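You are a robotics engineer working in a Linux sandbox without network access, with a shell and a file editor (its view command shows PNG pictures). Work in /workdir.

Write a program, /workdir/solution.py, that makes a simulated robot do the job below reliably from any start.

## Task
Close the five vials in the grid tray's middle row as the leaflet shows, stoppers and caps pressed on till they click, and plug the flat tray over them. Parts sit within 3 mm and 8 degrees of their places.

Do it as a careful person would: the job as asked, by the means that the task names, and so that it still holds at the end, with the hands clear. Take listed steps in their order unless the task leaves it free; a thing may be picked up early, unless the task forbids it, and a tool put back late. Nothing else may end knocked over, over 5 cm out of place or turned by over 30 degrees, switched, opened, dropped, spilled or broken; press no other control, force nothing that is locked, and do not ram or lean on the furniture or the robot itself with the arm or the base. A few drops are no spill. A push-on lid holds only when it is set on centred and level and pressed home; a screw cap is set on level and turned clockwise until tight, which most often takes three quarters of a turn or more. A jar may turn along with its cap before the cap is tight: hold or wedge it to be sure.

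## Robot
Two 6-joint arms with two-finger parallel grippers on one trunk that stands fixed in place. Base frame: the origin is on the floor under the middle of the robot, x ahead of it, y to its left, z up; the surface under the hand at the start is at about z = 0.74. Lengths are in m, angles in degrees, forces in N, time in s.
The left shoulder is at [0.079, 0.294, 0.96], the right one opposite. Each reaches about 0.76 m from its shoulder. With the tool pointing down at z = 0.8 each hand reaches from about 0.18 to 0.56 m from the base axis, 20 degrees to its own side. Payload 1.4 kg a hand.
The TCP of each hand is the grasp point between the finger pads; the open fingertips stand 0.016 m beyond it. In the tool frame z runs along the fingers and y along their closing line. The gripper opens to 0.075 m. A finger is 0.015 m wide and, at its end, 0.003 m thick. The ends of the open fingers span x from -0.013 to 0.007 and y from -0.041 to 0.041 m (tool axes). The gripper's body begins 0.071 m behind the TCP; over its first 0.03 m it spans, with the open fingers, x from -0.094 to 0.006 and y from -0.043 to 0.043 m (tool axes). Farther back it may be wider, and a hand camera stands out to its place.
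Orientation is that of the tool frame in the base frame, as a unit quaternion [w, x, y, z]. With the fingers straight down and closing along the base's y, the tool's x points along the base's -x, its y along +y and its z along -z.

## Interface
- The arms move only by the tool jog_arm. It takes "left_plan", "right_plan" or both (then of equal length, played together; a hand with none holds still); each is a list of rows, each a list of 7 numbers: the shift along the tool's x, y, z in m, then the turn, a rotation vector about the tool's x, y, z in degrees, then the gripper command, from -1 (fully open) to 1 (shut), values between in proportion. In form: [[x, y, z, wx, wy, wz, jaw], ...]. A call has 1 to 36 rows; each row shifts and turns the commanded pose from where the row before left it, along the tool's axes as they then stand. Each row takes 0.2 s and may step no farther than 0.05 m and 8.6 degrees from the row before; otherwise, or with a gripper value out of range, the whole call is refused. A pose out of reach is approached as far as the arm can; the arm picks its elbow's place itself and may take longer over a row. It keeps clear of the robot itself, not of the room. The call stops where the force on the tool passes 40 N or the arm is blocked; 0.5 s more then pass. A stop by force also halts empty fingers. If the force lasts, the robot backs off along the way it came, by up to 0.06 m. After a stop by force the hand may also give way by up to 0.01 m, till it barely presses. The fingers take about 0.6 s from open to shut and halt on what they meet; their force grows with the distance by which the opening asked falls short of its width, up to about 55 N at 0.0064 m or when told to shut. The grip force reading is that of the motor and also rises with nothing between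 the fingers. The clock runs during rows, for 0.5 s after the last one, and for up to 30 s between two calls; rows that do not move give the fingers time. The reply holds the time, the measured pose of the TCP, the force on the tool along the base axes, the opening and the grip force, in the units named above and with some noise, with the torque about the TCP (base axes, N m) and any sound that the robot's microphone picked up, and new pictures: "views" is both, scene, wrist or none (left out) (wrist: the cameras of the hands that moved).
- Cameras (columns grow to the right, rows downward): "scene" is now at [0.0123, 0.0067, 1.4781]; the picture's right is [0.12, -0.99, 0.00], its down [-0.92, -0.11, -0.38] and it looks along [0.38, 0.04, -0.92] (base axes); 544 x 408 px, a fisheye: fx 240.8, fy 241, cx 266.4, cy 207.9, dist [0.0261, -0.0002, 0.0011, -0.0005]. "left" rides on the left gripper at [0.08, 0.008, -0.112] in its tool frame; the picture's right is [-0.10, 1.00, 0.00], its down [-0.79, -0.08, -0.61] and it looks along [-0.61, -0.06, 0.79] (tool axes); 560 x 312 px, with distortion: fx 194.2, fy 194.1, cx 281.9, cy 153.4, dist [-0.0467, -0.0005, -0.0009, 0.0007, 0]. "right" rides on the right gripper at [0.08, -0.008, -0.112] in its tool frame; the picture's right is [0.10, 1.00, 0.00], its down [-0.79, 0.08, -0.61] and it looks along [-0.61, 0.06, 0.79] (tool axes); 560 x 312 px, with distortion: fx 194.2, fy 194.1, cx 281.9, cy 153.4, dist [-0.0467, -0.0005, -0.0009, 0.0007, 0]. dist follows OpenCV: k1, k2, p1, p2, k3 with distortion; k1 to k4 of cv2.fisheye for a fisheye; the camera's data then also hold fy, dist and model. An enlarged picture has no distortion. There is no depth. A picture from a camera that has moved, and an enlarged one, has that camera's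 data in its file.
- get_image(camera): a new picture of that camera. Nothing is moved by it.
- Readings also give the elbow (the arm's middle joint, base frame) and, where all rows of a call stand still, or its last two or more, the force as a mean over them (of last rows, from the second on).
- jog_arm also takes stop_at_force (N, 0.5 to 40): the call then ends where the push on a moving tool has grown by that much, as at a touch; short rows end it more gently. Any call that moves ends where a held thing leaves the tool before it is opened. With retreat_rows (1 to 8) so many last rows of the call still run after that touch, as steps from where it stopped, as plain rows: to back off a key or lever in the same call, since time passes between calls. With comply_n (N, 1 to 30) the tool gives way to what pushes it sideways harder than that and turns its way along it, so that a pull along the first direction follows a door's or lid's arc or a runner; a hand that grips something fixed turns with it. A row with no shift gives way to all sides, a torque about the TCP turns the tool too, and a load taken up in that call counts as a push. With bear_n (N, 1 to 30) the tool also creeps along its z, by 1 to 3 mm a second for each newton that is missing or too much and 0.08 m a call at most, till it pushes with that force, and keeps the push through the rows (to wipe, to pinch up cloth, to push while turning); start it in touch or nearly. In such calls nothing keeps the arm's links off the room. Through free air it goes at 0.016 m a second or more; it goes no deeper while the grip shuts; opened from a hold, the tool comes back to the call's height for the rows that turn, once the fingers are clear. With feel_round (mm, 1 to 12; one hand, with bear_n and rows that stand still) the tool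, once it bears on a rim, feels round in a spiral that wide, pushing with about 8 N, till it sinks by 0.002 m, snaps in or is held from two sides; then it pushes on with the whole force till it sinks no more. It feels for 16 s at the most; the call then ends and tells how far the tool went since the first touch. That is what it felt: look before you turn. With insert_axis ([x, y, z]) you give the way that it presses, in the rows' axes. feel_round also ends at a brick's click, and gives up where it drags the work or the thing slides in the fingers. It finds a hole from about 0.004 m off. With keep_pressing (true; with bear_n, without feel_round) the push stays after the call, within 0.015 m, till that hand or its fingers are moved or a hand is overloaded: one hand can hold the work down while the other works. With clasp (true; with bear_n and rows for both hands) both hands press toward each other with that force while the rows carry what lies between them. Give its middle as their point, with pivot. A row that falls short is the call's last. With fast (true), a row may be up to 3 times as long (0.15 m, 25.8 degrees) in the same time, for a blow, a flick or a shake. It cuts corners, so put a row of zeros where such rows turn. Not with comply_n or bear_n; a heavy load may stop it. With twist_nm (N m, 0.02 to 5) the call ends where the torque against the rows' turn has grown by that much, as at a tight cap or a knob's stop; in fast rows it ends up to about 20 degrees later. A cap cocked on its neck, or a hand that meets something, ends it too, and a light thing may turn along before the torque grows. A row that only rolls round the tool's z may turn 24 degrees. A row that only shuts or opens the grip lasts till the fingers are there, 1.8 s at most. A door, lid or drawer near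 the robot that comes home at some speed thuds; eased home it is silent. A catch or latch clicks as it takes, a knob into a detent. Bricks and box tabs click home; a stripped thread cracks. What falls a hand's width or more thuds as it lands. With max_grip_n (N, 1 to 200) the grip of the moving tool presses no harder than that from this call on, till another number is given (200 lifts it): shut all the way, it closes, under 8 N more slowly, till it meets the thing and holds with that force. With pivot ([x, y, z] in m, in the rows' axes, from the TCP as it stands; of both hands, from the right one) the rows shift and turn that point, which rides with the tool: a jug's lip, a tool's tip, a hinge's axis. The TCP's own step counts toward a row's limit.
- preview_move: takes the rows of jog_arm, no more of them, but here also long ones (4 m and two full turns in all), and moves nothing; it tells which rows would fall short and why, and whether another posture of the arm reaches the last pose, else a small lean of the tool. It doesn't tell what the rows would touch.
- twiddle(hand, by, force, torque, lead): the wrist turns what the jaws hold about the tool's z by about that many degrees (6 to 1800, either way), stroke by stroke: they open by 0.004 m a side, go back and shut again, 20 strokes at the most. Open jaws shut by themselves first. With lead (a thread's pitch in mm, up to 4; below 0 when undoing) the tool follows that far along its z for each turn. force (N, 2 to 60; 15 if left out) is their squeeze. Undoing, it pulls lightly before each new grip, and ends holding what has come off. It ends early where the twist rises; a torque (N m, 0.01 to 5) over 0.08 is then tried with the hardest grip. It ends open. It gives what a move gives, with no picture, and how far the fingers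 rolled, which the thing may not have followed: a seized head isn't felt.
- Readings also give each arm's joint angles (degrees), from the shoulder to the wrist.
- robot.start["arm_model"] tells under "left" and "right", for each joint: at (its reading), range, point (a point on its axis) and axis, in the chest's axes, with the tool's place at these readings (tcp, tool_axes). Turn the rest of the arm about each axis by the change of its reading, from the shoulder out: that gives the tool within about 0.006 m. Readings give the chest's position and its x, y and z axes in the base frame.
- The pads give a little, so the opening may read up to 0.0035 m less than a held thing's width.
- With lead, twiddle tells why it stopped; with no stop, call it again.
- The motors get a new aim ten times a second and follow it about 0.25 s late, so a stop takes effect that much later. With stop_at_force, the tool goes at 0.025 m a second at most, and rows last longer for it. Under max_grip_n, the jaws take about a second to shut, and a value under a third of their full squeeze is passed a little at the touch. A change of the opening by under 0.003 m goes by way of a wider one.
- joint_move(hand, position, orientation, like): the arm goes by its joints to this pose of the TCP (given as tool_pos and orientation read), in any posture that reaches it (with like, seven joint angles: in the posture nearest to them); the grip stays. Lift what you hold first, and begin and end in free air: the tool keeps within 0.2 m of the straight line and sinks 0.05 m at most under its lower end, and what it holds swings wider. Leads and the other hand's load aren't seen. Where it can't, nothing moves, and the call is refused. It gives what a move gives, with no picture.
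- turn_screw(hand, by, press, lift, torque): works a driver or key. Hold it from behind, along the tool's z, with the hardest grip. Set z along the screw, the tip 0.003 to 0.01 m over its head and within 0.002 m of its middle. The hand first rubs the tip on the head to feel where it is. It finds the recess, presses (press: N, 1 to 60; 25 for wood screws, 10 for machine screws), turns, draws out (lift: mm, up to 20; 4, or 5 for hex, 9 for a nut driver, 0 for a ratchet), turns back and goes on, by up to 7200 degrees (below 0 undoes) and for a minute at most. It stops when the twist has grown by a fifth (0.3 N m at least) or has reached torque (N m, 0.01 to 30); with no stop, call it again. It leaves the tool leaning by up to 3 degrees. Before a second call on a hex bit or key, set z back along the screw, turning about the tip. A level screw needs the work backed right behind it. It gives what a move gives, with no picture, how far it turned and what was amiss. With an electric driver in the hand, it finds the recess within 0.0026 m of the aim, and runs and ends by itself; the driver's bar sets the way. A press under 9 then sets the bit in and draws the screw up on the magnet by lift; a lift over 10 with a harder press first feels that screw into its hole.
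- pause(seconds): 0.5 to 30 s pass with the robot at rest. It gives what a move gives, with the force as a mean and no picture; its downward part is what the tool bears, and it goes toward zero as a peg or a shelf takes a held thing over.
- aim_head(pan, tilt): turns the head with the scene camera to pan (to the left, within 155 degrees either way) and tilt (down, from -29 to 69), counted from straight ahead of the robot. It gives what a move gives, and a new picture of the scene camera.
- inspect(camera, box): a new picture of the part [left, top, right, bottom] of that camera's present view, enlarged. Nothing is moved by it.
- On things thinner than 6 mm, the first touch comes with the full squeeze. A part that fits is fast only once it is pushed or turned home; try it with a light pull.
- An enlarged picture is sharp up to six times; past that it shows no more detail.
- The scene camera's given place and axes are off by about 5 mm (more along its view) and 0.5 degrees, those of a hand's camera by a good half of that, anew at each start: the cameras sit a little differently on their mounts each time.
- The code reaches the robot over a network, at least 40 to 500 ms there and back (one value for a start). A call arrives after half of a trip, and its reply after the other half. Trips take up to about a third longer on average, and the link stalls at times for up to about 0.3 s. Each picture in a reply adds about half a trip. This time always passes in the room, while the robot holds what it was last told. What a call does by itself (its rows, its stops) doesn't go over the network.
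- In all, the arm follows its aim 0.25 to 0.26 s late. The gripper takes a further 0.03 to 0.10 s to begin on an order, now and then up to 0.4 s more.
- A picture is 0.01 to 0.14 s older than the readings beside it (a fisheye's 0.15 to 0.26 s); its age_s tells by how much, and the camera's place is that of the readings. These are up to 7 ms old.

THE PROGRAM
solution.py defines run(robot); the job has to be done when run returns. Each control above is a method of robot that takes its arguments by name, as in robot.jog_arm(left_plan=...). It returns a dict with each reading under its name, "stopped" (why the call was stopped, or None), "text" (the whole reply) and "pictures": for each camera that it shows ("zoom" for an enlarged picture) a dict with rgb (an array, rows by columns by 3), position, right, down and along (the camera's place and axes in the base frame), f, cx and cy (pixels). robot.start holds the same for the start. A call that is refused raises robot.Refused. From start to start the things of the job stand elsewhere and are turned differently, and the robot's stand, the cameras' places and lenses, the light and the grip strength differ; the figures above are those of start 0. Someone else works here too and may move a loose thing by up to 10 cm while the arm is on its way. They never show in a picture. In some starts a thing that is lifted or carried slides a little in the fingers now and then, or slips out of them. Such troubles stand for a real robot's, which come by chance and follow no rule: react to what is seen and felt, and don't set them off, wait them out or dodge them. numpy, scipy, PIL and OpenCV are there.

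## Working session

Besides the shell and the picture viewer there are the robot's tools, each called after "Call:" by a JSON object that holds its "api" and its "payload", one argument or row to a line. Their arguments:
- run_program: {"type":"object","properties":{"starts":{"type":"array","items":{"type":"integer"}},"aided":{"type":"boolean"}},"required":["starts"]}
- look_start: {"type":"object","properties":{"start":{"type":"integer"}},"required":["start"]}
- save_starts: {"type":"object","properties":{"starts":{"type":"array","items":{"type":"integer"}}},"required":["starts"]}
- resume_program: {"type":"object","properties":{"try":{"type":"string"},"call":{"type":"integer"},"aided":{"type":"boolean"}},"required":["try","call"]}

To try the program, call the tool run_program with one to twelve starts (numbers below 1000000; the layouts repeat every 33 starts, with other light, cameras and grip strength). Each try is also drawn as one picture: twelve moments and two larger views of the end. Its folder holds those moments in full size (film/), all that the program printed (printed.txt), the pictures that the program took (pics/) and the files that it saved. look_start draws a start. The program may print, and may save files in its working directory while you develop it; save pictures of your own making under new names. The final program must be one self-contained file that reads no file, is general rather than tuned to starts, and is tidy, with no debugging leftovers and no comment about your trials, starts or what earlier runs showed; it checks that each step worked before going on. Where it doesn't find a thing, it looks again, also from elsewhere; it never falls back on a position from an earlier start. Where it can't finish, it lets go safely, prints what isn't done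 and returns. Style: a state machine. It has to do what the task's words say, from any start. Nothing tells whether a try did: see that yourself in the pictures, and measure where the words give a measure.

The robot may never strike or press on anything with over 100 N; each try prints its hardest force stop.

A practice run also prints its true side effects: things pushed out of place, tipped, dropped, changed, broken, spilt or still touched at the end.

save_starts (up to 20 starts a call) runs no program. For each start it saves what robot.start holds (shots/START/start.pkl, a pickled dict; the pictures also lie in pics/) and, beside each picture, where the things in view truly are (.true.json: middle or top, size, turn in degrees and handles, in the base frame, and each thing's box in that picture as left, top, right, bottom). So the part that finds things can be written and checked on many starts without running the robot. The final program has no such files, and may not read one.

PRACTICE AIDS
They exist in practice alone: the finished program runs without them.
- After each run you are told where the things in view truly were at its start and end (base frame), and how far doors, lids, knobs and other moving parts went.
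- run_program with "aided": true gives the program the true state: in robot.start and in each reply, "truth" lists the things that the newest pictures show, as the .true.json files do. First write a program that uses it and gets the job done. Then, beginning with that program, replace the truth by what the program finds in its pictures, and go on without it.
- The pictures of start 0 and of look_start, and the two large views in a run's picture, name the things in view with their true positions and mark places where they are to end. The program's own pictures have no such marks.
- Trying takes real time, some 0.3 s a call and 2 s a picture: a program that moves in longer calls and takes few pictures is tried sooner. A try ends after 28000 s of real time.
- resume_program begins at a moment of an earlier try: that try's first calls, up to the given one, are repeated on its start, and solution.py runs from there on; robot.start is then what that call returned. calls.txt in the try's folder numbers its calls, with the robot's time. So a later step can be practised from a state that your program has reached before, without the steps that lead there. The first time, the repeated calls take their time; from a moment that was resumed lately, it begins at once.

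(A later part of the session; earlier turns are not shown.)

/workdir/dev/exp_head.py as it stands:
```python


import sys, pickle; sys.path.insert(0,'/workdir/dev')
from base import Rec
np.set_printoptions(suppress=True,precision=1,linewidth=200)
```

```bash
cd /workdir && wc -l src/* dev/*.py && cat dev/build.sh
```

```text
   424 src/10_geometry.py
   129 src/20_models.py
   101 src/25_kinds.py
   268 src/27_survey.py
   229 src/30_arm.py
   211 src/40_planning.py
   150 src/50_handling.py
   304 src/60_job.py
   117 dev/base.py
    24 dev/c1.py
    11 dev/c2.py
     1 dev/c3.py
    24 dev/e1.py
     6 dev/e2.py
    28 dev/e3.py
    10 dev/e4.py
    63 dev/e_common.py
     9 dev/e_res.py
     9 dev/ed.py
    22 dev/env.py
     5 dev/exp_head.py
    11 dev/job.py
    15 dev/mont.py
   186 dev/old_arm.py
    13 dev/plot.py
    14 dev/retries.py
    12 dev/show.py
    23 dev/smoke.py
    19 dev/snaps.py
    32 dev/t1.py
    17 dev/t10.py
    42 dev/t11.py
    12 dev/t12.py
    13 dev/t13.py
     8 dev/t14.py
    13 dev/t15.py
    21 dev/t16.py
    15 dev/t17.py
    14 dev/t18.py
    19 dev/t19.py
    20 dev/t2.py
    39 dev/t20.py
    18 dev/t21.py
    33 dev/t22.py
    24 dev/t23.py
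    13 dev/t24.py
    24 dev/t25.py
    11 dev/t26.py
    27 dev/t3.py
    11 dev/t4.py
    29 dev/t5.py
    22 dev/t6.py
    43 dev/t7.py
    29 dev/t8.py
    12 dev/t9.py
    82 dev/trace.py
    48 dev/trayfit.py
  3129 total
#!/bin/bash
cd /workdir; cat src/*.py > solution.py
if [ -n "$1" ]; then cat dev/exp_head.py "$@" >> solution.py; fi
python3 -m py_compile solution.py
```

```bash
cd /workdir && cat src/10_geometry* src/20_models* src/25_kinds*
```

```text
"""Closes five vials in the grid tray's middle row and plugs the cover tray over them."""
import itertools
import re
from collections import namedtuple
from contextlib import suppress
from dataclasses import dataclass
from enum import Enum
from functools import partial

import cv2
import numpy as np
from scipy.ndimage import map_coordinates, minimum_filter1d
from scipy.optimize import linear_sum_assignment
from scipy.spatial.distance import cdist
from scipy.spatial.transform import Rotation

MM = 1e-3
DEG = np.pi / 180
X, Y, Z = np.eye(3)
TABLE = 0.74


class Trouble(Exception):
    """A step did not work out as expected."""


# ---------------------------------------------------------------- geometry

def norm(v):
    return np.linalg.norm(v, axis=-1)


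def unit(v):
    return v / (norm(v)[..., None] + 1e-12)


def wrap(angle, period=2 * np.pi):
    return (angle + period / 2) % period - period / 2


def bearing(v):
    return np.arctan2(v[..., 1], v[..., 0])


def turn(rotvec):
    return Rotation.from_rotvec(np.array(rotvec).reshape(-1, 3)).as_matrix().reshape(np.shape(rotvec) + (3,))


def turn_of(matrix):
    return Rotation.from_matrix(matrix.reshape(-1, 3, 3)).as_rotvec().reshape(matrix.shape[:-1])


def combinations(*values):
    """One flat array for each list of values; together they run through every combination."""
    return [each.ravel() for each in np.meshgrid(*values, indexing="ij")]


def circle(count):
    angle = (np.arange(count) + 0.5) * 2 * np.pi / count
    return np.c_[np.cos(angle), np.sin(angle), np.zeros(count)]


def beyond(a, b):
    """The signed distance from a body that is bounded by two surfaces at right angles, given those from each."""
    return np.where((a > 0) & (b > 0), np.hypot(a, b), np.maximum(a, b))


class Pose:
    """A rigid placement, or an array of them; calling it carries points from its own frame to the outer one."""

    def __init__(self, p=(0.0, 0.0, 0.0), R=np.eye(3)):
        count = np.broadcast_shapes(np.shape(p)[:-1], np.shape(R)[:-2])
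        self.p, self.R = np.zeros(count + (3,)) + p, np.zeros(count + (3, 3)) + R

    @staticmethod
    def stack(poses):
        return Pose(np.concatenate([pose.p.reshape(-1, 3) for pose in poses]),
                    np.concatenate([pose.R.reshape(-1, 3, 3) for pose in poses]))

    def __call__(self, points):
        return points @ self.R.swapaxes(-1, -2) + (self.p if np.ndim(points) == 1 else self.p[..., None, :])

    def __matmul__(self, other):
        return Pose((self.R @ other.p[..., None])[..., 0] + self.p, self.R @ other.R)

    def __add__(self, shift):
        return Pose(self.p + shift, self.R)

    def __getitem__(self, index):
        return Pose(self.p[index], self.R[index])

    def __len__(self):
        return len(self.p)

    @property
    def inverse(self):
        return Pose(R=self.R.swapaxes(-1, -2)) @ Pose(-self.p)

    @property
    def axis(self):
        return self.R[..., 2]

    @property
    def tilt(self):
        return np.arccos(np.clip(self.R[..., 2, 2], -1, 1))

    def stepped(self, step):
        return Pose(self.p + step[..., :3], turn(step[..., 3:]) @ self.R)

    def step_to(self, other):
        return np.concatenate([other.p - self.p, turn_of(other.R @ self.R.swapaxes(-1, -2))], -1)


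def spun(axis, angle):
    return Pose(R=turn(np.multiply.outer(angle, axis)))


def leaning(heading, pitch):
    """The tool with a level closing line and the fingers `pitch` off straight down, toward `heading`."""
    return spun(Z, heading) @ spun(Y, np.pi - pitch)


def robust_fit(residual, x, spread, scale, rounds=3):
    """Gauss-Newton with Cauchy weights and a zero-mean prior of the given spread."""
    for _ in range(rounds):
        r = residual(x)
        jacobian = np.stack([(residual(x + 1e-6 * e) - r) / 1e-6 for e in np.eye(len(x))], 1)
        weighted = jacobian.T / (scale ** 2 + r ** 2)
        x = x - np.linalg.solve(weighted @ jacobian + np.diag(spread ** -2.0), weighted @ r + x / spread ** 2)
    return x


# ---------------------------------------------------------------- pictures

class View:
    """A picture with its lens and the pose (right, down, along) of its camera."""

    def __init__(self, picture, pose=None):
        self.rgb = np.asarray(picture["rgb"], np.float32)
        self.size = np.array(self.rgb.shape[1::-1])
        self.focal = np.array([picture["f"], picture.get("fy", picture["f"])])
        self.centre = np.array([picture["cx"], picture["cy"]]) - 0.5
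        self.model = picture.get("model")
        self.dist = np.array(picture.get("dist", ()), float)
        u, _, v = np.linalg.svd(np.array([picture[axis] for axis in ("right", "down", "along")]).T)
        self.pose = Pose(picture["position"], u @ v) if pose is None else pose
        self.clear = np.pad(np.ones(self.size[::-1] - 6, np.uint8), 3)
        self.tool = None

    def pixels(self, flat):
        """Pixels of points on the camera's plane at unit depth."""
        k, r2 = self.dist, (flat ** 2).sum(-1, keepdims=True)
        if self.model == "fisheye":
            r = np.sqrt(r2) + 1e-12
            a = np.arctan(r)
            flat = flat * a / r * (1 + k[0] * a ** 2 + k[1] * a ** 4 + k[2] * a ** 6 + k[3] * a ** 8)
        elif len(k):
            r2 = np.minimum(r2, 5.0)
            skew = k[[3, 2]]
            flat = flat * (1 + k[0] * r2 + k[1] * r2 ** 2 + k[4] * r2 ** 3 + 2 * (flat @ skew)[..., None]) + skew * r2
        return self.centre + self.focal * flat

    def flat(self, pixels):
        flat = (np.asarray(pixels, float) - self.centre) / self.focal
        if not len(self.dist):
            return flat
        undistort = cv2.fisheye.undistortPoints if self.model == "fisheye" else cv2.undistortPoints
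        return undistort(flat.reshape(-1, 1, 2), np.eye(3), self.dist).reshape(flat.shape)

    def project(self, points):
        local = (np.asarray(points) - self.pose.p) @ self.pose.R
        return self.pixels(local[..., :2] / np.maximum(local[..., 2:], 1e-3))

    def on_level(self, pixels, height):
        flat = self.flat(pixels)
        rays = np.concatenate([flat, np.ones_like(flat[..., :1])], -1) @ self.pose.R.T
        return self.pose.p + rays * (height - self.pose.p[2]) / rays[..., 2:]

    def shows(self, pixels):
        at = np.clip(pixels + 0.5, 0, self.size - 1).astype(int)
        return self.clear[at[..., 1], at[..., 0]] > 0

    def mask(self, corners, border=0):
        """Leaves the part of the picture that a convex body takes up, and `border` pixels more, out of all matching."""
        hull = cv2.convexHull(self.project(corners).clip(-5000, 5000).round().astype(np.int32))
        cv2.fillConvexPoly(self.clear, hull, 0)
        cv2.polylines(self.clear, [hull], True, 0, 2 * border + 1)

    def hide(self, shape, pose, border=2):
        for block in shape.blocks:
            self.mask(pose(block.points), border)

    def sample(self, points):
        """Colours at a grid of points in the room; zero outside the picture."""
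        return cv2.remap(self.rgb, self.project(points).astype(np.float32), None, cv2.INTER_LINEAR)

    def scale_at(self, point):
        """Pixels per metre at a point."""
        return self.focal[0] / max((point - self.pose.p) @ self.pose.R[:, 2], 0.02)

    def box_around(self, point, radius):
        """The box whose enlargement shows `radius` round the point."""
        local = self.pose.inverse(point)
        middle, half = local[:2] / local[2], radius / local[2]
        wanted = np.r_[middle - half, middle + half]
        box = np.r_[self.pixels(middle) - 5, self.pixels(middle) + 5]
        gain = 0.7 * self.focal[0] / (1 + (middle @ middle + half if self.model == "fisheye" else 0))
        for _ in range(12):
            corners = self.flat(box[[[0, 1], [2, 1], [0, 3], [2, 3]]])
            box += gain * (wanted - np.r_[corners.min(0), corners.max(0)])
            box = np.clip(box, [0, 0, 16, 16], np.r_[self.size - 16, self.size])
        return [int(round(v)) for v in box]


def blueness(rgb):
    return (rgb[..., 2] - rgb[..., 1]) / 100


def darkness(rgb):
    return -np.sqrt(np.maximum(rgb[..., 1], 0) / 30)


def whiteness(rgb):
    return rgb.min(-1) / 150


def greyness(rgb):
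    return 4 * (rgb[..., 0] - rgb[..., 1]) / (rgb[..., 1] + 30)


def colours(rgb):
    """Brightness and two hues, for glass, whose edges may go either way."""
    red, green, blue = np.moveaxis(np.log(np.maximum(rgb, 0) + 20), -1, 0)
    return np.dstack([green, 2 * (red - green), 2 * (blue - green)])


def find_edges(image, pixels, normals, reach):
    """Along each normal: the offset of the steepest fall (of colour pictures, change) and its size."""
    pace = 0.25 if reach <= 4 else 0.5
    gap = int(round(2 / pace))
    offsets = np.arange(-reach - 1, reach + 1.01, pace)
    at = pixels[:, None] + normals[:, None] * offsets[:, None]
    layers = np.moveaxis(np.atleast_3d(image), 2, 0)
    profiles = np.stack([map_coordinates(layer, [at[..., 1], at[..., 0]], order=1, mode="nearest")
                         for layer in layers], -1)
    fall = profiles[:, :-gap] - profiles[:, gap:]
    fall = fall[..., 0] if len(layers) == 1 else norm(fall)
    offsets = offsets[gap // 2:-gap // 2]
    peak = (fall * (1 - 0.4 * (offsets / reach) ** 2)).argmax(1)
    size = fall[np.arange(len(peak)), peak]
    weight = np.clip(fall - 0.5 * size[:, None], 0, None) * (abs(offsets - offsets[peak, None]) < 2.5) + 1e-9
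    return weight @ offsets / weight.sum(1), size


def drawn(view, outline, pose):
    """A model's edge points, their pixels and their outward normals in the picture."""
    eye = pose.inverse(view.pose.p)
    points, outward = outline(eye)
    ahead = (pose(points) - view.pose.p) @ view.pose.axis > 15 * MM
    points, outward = points[ahead], outward[ahead]
    pixels = view.project(pose(points))
    along = view.project(pose(points + 1e-5 * unit(np.cross(points - eye, outward)))) - pixels
    return points, pixels, unit(np.c_[along[:, 1], -along[:, 0]])


def seek(view, image, outline, guesses, shifts, pace, contrast):
    """The guesses, best first, each moved by that one of the shifts, `pace` apart, at which it meets most edges.

    Guesses count a little less the farther they are turned from the first.
    """
    down, right = np.gradient(np.atleast_3d(cv2.GaussianBlur(image, (0, 0), 0.8)), axis=(0, 1))
    power = 1 if image.ndim == 2 else 2
    fall = ((-right - 1j * down) ** power).sum(2) * view.clear
    fall = (fall / (abs(fall) + (contrast / power ** 2) ** power)).astype(np.complex64)
    fall = cv2.GaussianBlur(fall[..., None].view(np.float32), (0, 0), 0.6 * pace * view.scale_at(guesses.p[0]))
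    found = []
    for guess in guesses:
        points, _, normals = (each[::1 + len(each) // 150] for each in drawn(view, outline, guess))
        at = np.clip(view.project(guess(points) + shifts[:, None]) + 0.5, 0, view.size - 1).astype(int)
        scores = (fall.view(np.complex64)[at[..., 1], at[..., 0], 0] @ (normals @ [1, -1j]) ** power).real
        trust = 1 - 0.04 * np.tanh(norm(guesses[0].step_to(guess)[3:]) / (10 * DEG))
        found.append((trust * scores.max() / max(len(points), 1), guess + shifts[scores.argmax()]))
    return [pose for _, pose in sorted(found, key=lambda each: -each[0])]


def disc(axes, radius, pace):
    """Shifts all over a disc in the plane of the first two axes."""
    steps = np.arange(-(radius // pace), radius // pace + 1) * pace
    shifts = np.stack(combinations(steps, steps), -1)
    return shifts[norm(shifts) <= radius] @ axes[:, :2].T


def both_ways(most, pace):
    """Zero, and then steps to either side."""
    return np.r_[0, np.outer(np.arange(pace, 1.001 * most, pace), [1, -1]).ravel()]


class Match(namedtuple("Match", "pose share count")):
    """A fitted pose, with the share and the number of the model's edge points that the picture bears out."""

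    @property
    def merit(self):
        return self.count * self.share


def best_of(matches):
    return max(matches, key=lambda match: match.merit, default=Match(None, 0.0, 0))


def match_edges(view, image, outline, guess, spread, reaches, contrast, axes=np.eye(3), start=None, centre=np.zeros(3)):
    """Moves a model from `guess`, or from `start`, till its edges lie on those of the picture.

    `outline(eye)` gives edge points and their outward normals in the model's frame. `spread` tells how far
    `guess` may be off along `axes` and about them at the model's `centre`; `reaches` are the rounds' search widths.
    """
    frame, pivot, back = np.kron(np.eye(2), axes), guess @ Pose(centre), Pose(-centre)
    x = np.zeros(6) if start is None else frame.T @ pivot.step_to(start @ Pose(centre))
    scale = view.scale_at(pivot.p)
    share, count = 0.0, 0
    for reach in reaches:
        reach = max(2.0, np.ceil(reach * scale))
        points, pixels, normals = drawn(view, outline, pivot.stepped(frame @ x) @ back)
        keep = view.shows(pixels)
        if keep.sum() < 12:
            return Match(guess, 0.0, 0)
        points, pixels, normals = points[keep] - centre, pixels[keep], normals[keep]
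        offset, size = find_edges(image, pixels, normals, reach)
        found, edges = size > contrast, pixels + normals * offset[:, None]

        def residual(trial):
            moved = view.project(pivot.stepped(frame @ trial)(points[found]))
            return ((moved - edges[found]) * normals[found]).sum(1)

        x = robust_fit(residual, x, np.asarray(spread) / 3, reach / 4)
        count = int((abs(residual(x)) < max(0.8, 0.2 * MM * scale)).sum())
        share = count / len(points)
    return Match(pivot.stepped(frame @ x) @ back, share, count)


class Block:
    """A convex body: a level rectangle grown by the radii of (radius, height) pairs. All are given in mm."""

    def __init__(self, *profile, half=(0, 0), at=(0, 0)):
        radii, heights = np.array(profile, float).T * MM
        ring = circle(64)
        core = (np.r_[at, 0] + np.sign(ring) * np.r_[half, 0]) * MM
        self.points = np.concatenate([core + ring * r + Z * h for r, h in zip(radii, heights)])
        self.centre = np.r_[np.array(at) * MM, heights[[0, -1]].mean()]
        self.half = np.r_[np.array(half) * MM, np.ptp(heights) / 2]
        self.radius = radii.max()

    def distance(self, points):
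        dx, dy, dz = np.moveaxis(abs(points - self.centre) - self.half, -1, 0)
        return beyond(beyond(dx, dy) - self.radius, dz)

    def balls(self):
        """Rows (x, y, z, radius) of balls that roughly fill the block."""
        half = np.maximum(self.half - Z * 0.6 * self.radius, 0)
        spans = [c + np.linspace(-h, h, 1 + int(np.ceil(h / (9 * MM)))) for c, h in zip(self.centre, half)]
        return np.stack(combinations(*spans, self.radius), -1)

    def rim(self, eye):
        """Corners of the silhouette, and the outward normals of the planes through its sides and the eye."""
        across = np.linalg.svd((eye.clip(self.points.min(0), self.points.max(0)) - eye)[None])[2]
        local = (self.points - eye) @ across.T
        corners = self.points[cv2.convexHull((local[:, 1:] / local[:, :1]).astype(np.float32), returnPoints=False)[:, 0]]
        normals = unit(np.cross(corners - eye, np.roll(corners, -1, 0) - corners))
        return corners, normals * np.sign(normals @ (eye - self.centre))[:, None]

    def beside(self, points, eye):
        """How far outside the silhouette the points are seen."""
        return ((points - eye) @ self.rim(eye)[1].T).max(1)


class Shape:
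    """A union of blocks."""

    def __init__(self, *blocks, pace=0.7 * MM):
        self.blocks, self.pace = blocks, pace
        self.points = np.concatenate([block.points for block in blocks])
        self.centre = (self.points.min(0) + self.points.max(0)) / 2
        self.size = norm(self.points - self.centre).max()
        self.height = self.points[:, 2].max()
        self.balls = np.concatenate([block.balls() for block in blocks])

    def distance(self, points):
        return np.min([block.distance(points) for block in self.blocks], 0)

    def nearest(self, point):
        return point.clip(self.points.min(0), self.points.max(0))

    def outline(self, eye):
        """Points and normals of the silhouette as seen from `eye`."""
        rims = [block.rim(eye) for block in self.blocks]
        parts = []
        for corners, normals in rims:
            sides = np.roll(corners, -1, 0) - corners
            ends = np.cumsum(norm(sides))
            along = np.arange(self.pace / 2, ends[-1], self.pace)
            side = np.searchsorted(ends, along)
            points = corners[side] + sides[side] + unit(sides[side]) * (along - ends[side])[:, None]
            free = np.all([((points + 0.1 * MM * normals[side] - eye) @ other.T).max(1) > 0 for _, other in rims], 0)
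            parts.append((points[free], normals[side[free]]))
        return joined(parts)


class Cloud:
    """A body made of balls, given as rows (x, y, z, radius)."""

    def __init__(self, balls):
        self.centres, self.radii = balls[:, :3], balls[:, 3]
        self.points = np.r_[self.centres - balls[:, 3:], self.centres + balls[:, 3:]]

    def distance(self, points):
        return (cdist(points.reshape(-1, 3), self.centres) - self.radii).min(1).reshape(points.shape[:-1])


def placed(pose, balls):
    centres = pose(balls[:, :3])
    return np.concatenate([centres, np.broadcast_to(balls[:, 3:], centres[..., :1].shape)], -1)


def joined(outlines):
    return tuple(np.concatenate(each) for each in zip(*outlines))


# ---------------------------------------------------------------- shapes

STOPPER = Shape(Block((5.5, 0), (6.1, 0.7), (6.1, 8.9)), Block((9.35, 8.9), (9.35, 12.2), (8.75, 12.8)))
CAP = Shape(Block((12.6, 0), (12.6, 12.6), (11.6, 13.7)))
VIAL = Shape(Block((11, 0), (12.4, 1.5), (12.4, 32), (11.5, 35.5), (8, 40)), Block((8, 40), (8, 44)),
             Block((9.5, 44), (10, 44.5), (10, 47.3), (9.3, 48)), pace=MM)
VIAL_LIP = Shape(VIAL.blocks[-1])
CLOSED_VIAL = Shape(Block((13, 0), (13, 40)))
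CLOSED_ROW = Shape(Block((14, 0), (14, 40), half=(88, 0)))
POWDER = Shape(Block((10.4, 1.5), (11.2, 2.5), (11.2, 13.2)), pace=MM)

POSTS = [Shape(Block((2.2, 0), (2.8, 0.6), (2.8, 10.3), at=(x, 0)), Block((6, 10.3), (6, 52.4), at=(x, 0)), pace=2 * MM)
         for x in (-122, 122)]
SLAB = Block((4.6, 52.3), (8.1, 53.8), (9.6, 57.3), (9.6, 65.7), (8.6, 68), (6.3, 69), half=(127.2, 17.5))
COVER = Shape(SLAB, *POSTS[0].blocks, *POSTS[1].blocks, pace=3 * MM)
PIN_LENGTH = 10.3 * MM

STAND = Shape(Block((0.5, 0), (0.5, 2), half=(90, 40)),
              *(Block((0.5, 2), (0.5, 57), half=(3.5, 34.5), at=(x, 0)) for x in (-75.5, 75.5)), pace=4 * MM)
COVER_ON_STAND = Pose(4.7 * MM * Z)
LEAFLET = Shape(Block((1, 0), (1, 305), half=(1, 213)), pace=8 * MM)
LEAFLET_LEAN = spun(Y, 30.5 * DEG)
TRUNK = Shape(Block((20, 0), (20, 1020), half=(115, 340)), Block((20, 1020), (20, 1600), half=(90, 120)))

TRAY = Shape(Block((8, -28), (8, 0), half=(129, 56)))
TRAY_HALF = np.array([137, 64]) * MM
TRAY_TOP = TABLE + 28 * MM
HOLE_PITCH = 44 * MM
HOLE_RADIUS = 13 * MM
HOLES = np.array([[i * HOLE_PITCH, j * 38 * MM, 0] for j in (0, -1, 1) for i in range(-2, 3)])
SOCKETS = np.array([[-122, 0, 0], [122, 0, 0]]) * MM


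def cover_outline(eye):
    """The silhouette, and the darker posts where they stand before the slab."""
    parts = [COVER.outline(eye)]
    for points, normals in (post.outline(eye) for post in POSTS if eye[2] < SLAB.centre[2]):
        before = SLAB.beside(points, eye) < 0
        parts.append((points[before], -normals[before]))
    return joined(parts)


def straight_edge(a, b, count):
    return np.linspace(a, b, count + 2)[1:-1]


def across_sight(points, tangents, outward, eye):
    """Normals of edges that are square to the line of sight, on the side of `outward`."""
    normals = unit(np.cross(points - eye, tangents))
    return normals * np.sign((normals * outward).sum(-1))[:, None]


def tray_outline(eye):
    """Edges of the grid tray's top face; the normals point from white to dark."""
    out = np.tile(circle(16), (len(HOLES), 1))
    bore = np.repeat(HOLES, 16, 0) + out * HOLE_RADIUS
    chamfer_seen = ((eye - bore) * (Z - out)).sum(1) > 0
    points, normals = [bore + np.where(chamfer_seen[:, None], -Z, out) * MM], [-out]
    for axis, side in itertools.product((0, 1), (-1, 1)):
        normal, along = np.eye(3)[axis] * side, np.eye(3)[1 - axis] * (TRAY_HALF[1 - axis] - 8 * MM)
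        middle = normal * (TRAY_HALF[axis] - 0.3 * MM) - Z * 0.3 * MM
        points.append(straight_edge(middle - along, middle + along, 12 + 14 * axis))
        normals.append(np.tile(normal, (len(points[-1]), 1)))
    points, normals = np.concatenate(points), np.concatenate(normals)
    return points, across_sight(points, np.cross(Z, normals), normals, eye)


# ---------------------------------------------------------------- the hand, in the tool's frame

FULLY_OPEN = 75 * MM
FINGER_PLAY = 14 * MM
FINGER_TIP = 16 * MM
FINGER_FLAT = 6.5 * MM
FINGER_EDGE = np.array([[-21.6, 0, -4], [-9.4, 0, 11], [-4.5, 0, 16],
                        [6.3, 1.2, 16], [6.3, 2.8, 16], [6.5, 4.2, 7], [6.5, 6.2, -4]]) * MM


def finger_flare(back):
    """The x of a finger's flared edge, `back` behind its tip."""
    return np.interp(back, np.array([0, 36, 62, 90]) * MM, np.array([-4.5, -35, -82, -94]) * MM)


def finger_thickness(back):
    return np.interp(back, np.array([0, 33, 66, 90]) * MM, np.array([2.8, 9, 30, 30]) * MM)


def finger_section(opening, side, back, margin=0.0, count=2):
    return np.stack(combinations(np.linspace(finger_flare(back) - margin, FINGER_FLAT + margin, count),
                                 side * (opening / 2 + np.array([-margin, finger_thickness(back) + margin])),
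                                 [FINGER_TIP - back]), -1)


def finger_slabs(opening, margin):
    """Corners of the convex pieces of both fingers."""
    backs = np.array([0, 33, 48, 62, 88]) * MM - margin
    return [np.concatenate([finger_section(opening, side, back, margin) for back in pair])
            for side in (-1, 1) for pair in zip(backs, backs[1:])]


def fingertips_outline(eye):
    parts = []
    for side in (-1, 1):
        corners, out = (FINGER_EDGE + Y * FULLY_OPEN / 2) * [1, side, 1], Y * side
        for first, count, outward in ((0, 20, -out), (1, 12, -out), (3, 6, Z), (4, 14, out), (5, 14, out)):
            a, b = corners[first:first + 2]
            points = straight_edge(a, b, count)
            parts.append((points, across_sight(points, b - a, outward, eye)))
    return joined(parts)


def hand_balls(opening):
    """Balls that stand for the hand; they grow toward the wrist, whose place is less sure."""
    fingers = [finger_section(opening, side, back * MM, count=2 + back // 20)
               for side in (-1, 1) for back in (0, 7, 14, 22, 32, 42, 52, 64, 86)]
    body = np.stack(combinations(np.linspace(-94, 6, 4), np.linspace(-48, 48, 4), [-71, -101]), -1) * MM
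    motors = [[-44, 0, z, 36] for z in (-120, -150, -180)]
    camera = [[x, 0, -122, 12] for x in (10, 30, 50, 70)] + [[88, y, -122, 16] for y in (-8, 8)]
    balls = np.r_[np.pad(np.concatenate(fingers + [body]), ((0, 0), (0, 1))), np.array(motors + camera) * MM]
    balls[:, 3] += MM + 0.025 * norm(balls[:, :3] - Z * FINGER_TIP)
    return balls


def pad_point(pitch, depth):
    """The middle of a leaning pad's level section, `depth` above its lowest corner."""
    pad = np.concatenate([finger_section(0, 0, back, count=60) for back in np.arange(0, 30, 0.25) * MM])
    height = leaning(0, pitch)(pad)[:, 2]
    return pad[abs(height - height.min() - depth) < 0.2 * MM].mean(0)


# ---------------------------------------------------------------- the parts and their grips

Thing = namedtuple("Thing", "shape pose")


class Grips(namedtuple("Grips", "poses widths costs exits")):
    """Arrays: the tool's poses in the part's frame, the widths between the pads, how unwelcome each grip is,
    and the shifts, in the tool's frame, that take the open fingers off the part."""

    @staticmethod
    def of(poses, width, costs, way_off=0 * X):
        return Grips(poses, np.full(len(poses), width), np.zeros(len(poses)) + costs, way_off @ poses.R)

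    def only(self, index):
        return Grips(*(each[index] for each in self))

    def __add__(self, other):
        return Grips(Pose.stack([self.poses, other.poses]), *joined([self[1:], other[1:]]))


def pinching(heading, pitch, depth):
    """Leaning poses of the tool whose pads reach `depth` below the origin."""
    pitches, index = np.unique(np.clip(wrap(pitch, np.pi), -30 * DEG, 50 * DEG), return_inverse=True)
    return leaning(heading, pitch) @ Pose(-np.array([pad_point(each, depth) for each in pitches])[index])


def round_grips(width, height, depth):
    """Grips across a round part, at every slant to its axis; at some 25 degrees the camera shows it best."""
    slants = np.r_[-180:180:5, 42.5, 47.5] * DEG
    costs = np.minimum(((slants - 25 * DEG) / np.where(slants > 25 * DEG, 35 * DEG, 20 * DEG)) ** 2, 2)
    return Grips.of(pinching(0, slants, depth * MM) + Z * height * MM, width * MM, costs)


def cover_grips():
    """Grips on the rim, as one holds a plate, and across the cover, from either face."""
    along, depth, angle, roll = combinations(np.arange(-99, 100, 11) * MM, np.array([11, 15]) * MM,
                                             np.arange(20, 161, 10) * DEG, [-np.pi / 2, np.pi / 2])
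    tips = np.c_[along, depth - 27 * MM, np.full(len(along), SLAB.centre[2])]
    grips = Grips.of(leaning(angle, np.pi / 2) @ spun(Z, roll) @ Pose([-MM, 0, -FINGER_TIP]) + tips, 16.5 * MM,
                     1.5 + (along / (70 * MM)) ** 2 + 0.5 * (depth < 13 * MM), -35 * MM * Y)
    along, pitch = combinations(np.arange(-60, 61, 15) * MM, np.arange(-30, 61, 5) * DEG)
    for face, depth in ((Pose(), 10 * MM), (spun(X, np.pi), 5 * MM)):
        grips += Grips.of(face @ pinching(0, pitch, depth) + (SLAB.centre + np.outer(along, X)), 54 * MM,
                          (along / (40 * MM)) ** 2, face(35 * MM * Z))
    grips = grips.only(grips.poses.inverse(COVER.points)[..., 2].min(1) > -0.13)
    for width in np.unique(grips.widths):
        hand, some = hand_balls(width + FINGER_PLAY), grips.widths == width
        gaps = COVER.distance(grips.poses[some](hand[:, :3])) - hand[:, 3]
        grips.costs[some] += np.where(gaps.min(1) > 0, 3 * np.exp(-gaps[:, hand[:, 2] < -0.07].min(1) / (5 * MM)), np.inf)
    return grips.only(np.isfinite(grips.costs))


@dataclass(eq=False)
class Kind:
    """What the program knows of one kind of part. Heights are those of its foot over the tray's top."""
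    name: str
    shape: Shape
    grips: Grips
    feature: object           # gives the picture values that fall across its outline
    contrast: float           # by at least this much
    entry: float              # the height at which it first meets its seat
    home: float               # the height at which it is home
    leeway: float             # how far short of home it is surely in its seat
    rests: tuple              # the tilts, in degrees, at which it may be put on the table
    details: tuple = ()       # shapes whose outlines show within its own
    clicks: bool = False
    feet: tuple = ((0, 0, 0),)
    symmetry: int = 36
    squeeze: float = 30
    precision: float = 0.9 * MM

    @property
    def turns(self):
        return spun(Z, np.arange(self.symmetry) * 2 * np.pi / self.symmetry)

    def outline(self, eye, above=-np.inf):
        points, normals = joined([shape.outline(eye) for shape in (self.shape, *self.details)])
        return points[points[:, 2] > above], normals[points[:, 2] > above]

    def resting(self, tilt):
        """The part's pose on a surface at the origin, its middle over it."""
        pose = spun(X, tilt * DEG) @ Pose(-self.shape.centre)
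        return pose + Z * -pose(self.shape.points)[:, 2].min()

    def way_out(self, tools, exits):
        """The shift that takes open fingers clear of the part: straight up, where the grip has no exit of its own."""
        return (tools.R @ exits[..., None])[..., 0] + Z * (4 * MM if exits.any() else self.shape.height / 2 + 18 * MM)


VIALS = Kind("vial", VIAL, round_grips(24.8, 28.5, 7), colours, 0.03,
             entry=0, home=-16 * MM, leeway=5 * MM, rests=(0,), details=(VIAL_LIP, POWDER))
STOPPERS = Kind("stopper", STOPPER, round_grips(19, 11, 5), darkness, 0.05,
                entry=32 * MM, home=23 * MM, leeway=6.5 * MM, rests=(0, 90), clicks=True)
CAPS = Kind("cap", CAP, round_grips(25.7, 9, 5.5), blueness, 0.06,
            entry=36 * MM, home=25.7 * MM, leeway=2.5 * MM, rests=(0, 90), clicks=True)
COVERS = Kind("cover", COVER, cover_grips(), colours, 0.05,
              entry=0, home=-PIN_LENGTH, leeway=4.5 * MM, rests=(64, 90, 180), feet=tuple(SOCKETS),
              symmetry=2, squeeze=200, precision=1.5 * MM)
SMALL_PARTS = (VIALS, STOPPERS, CAPS)
```

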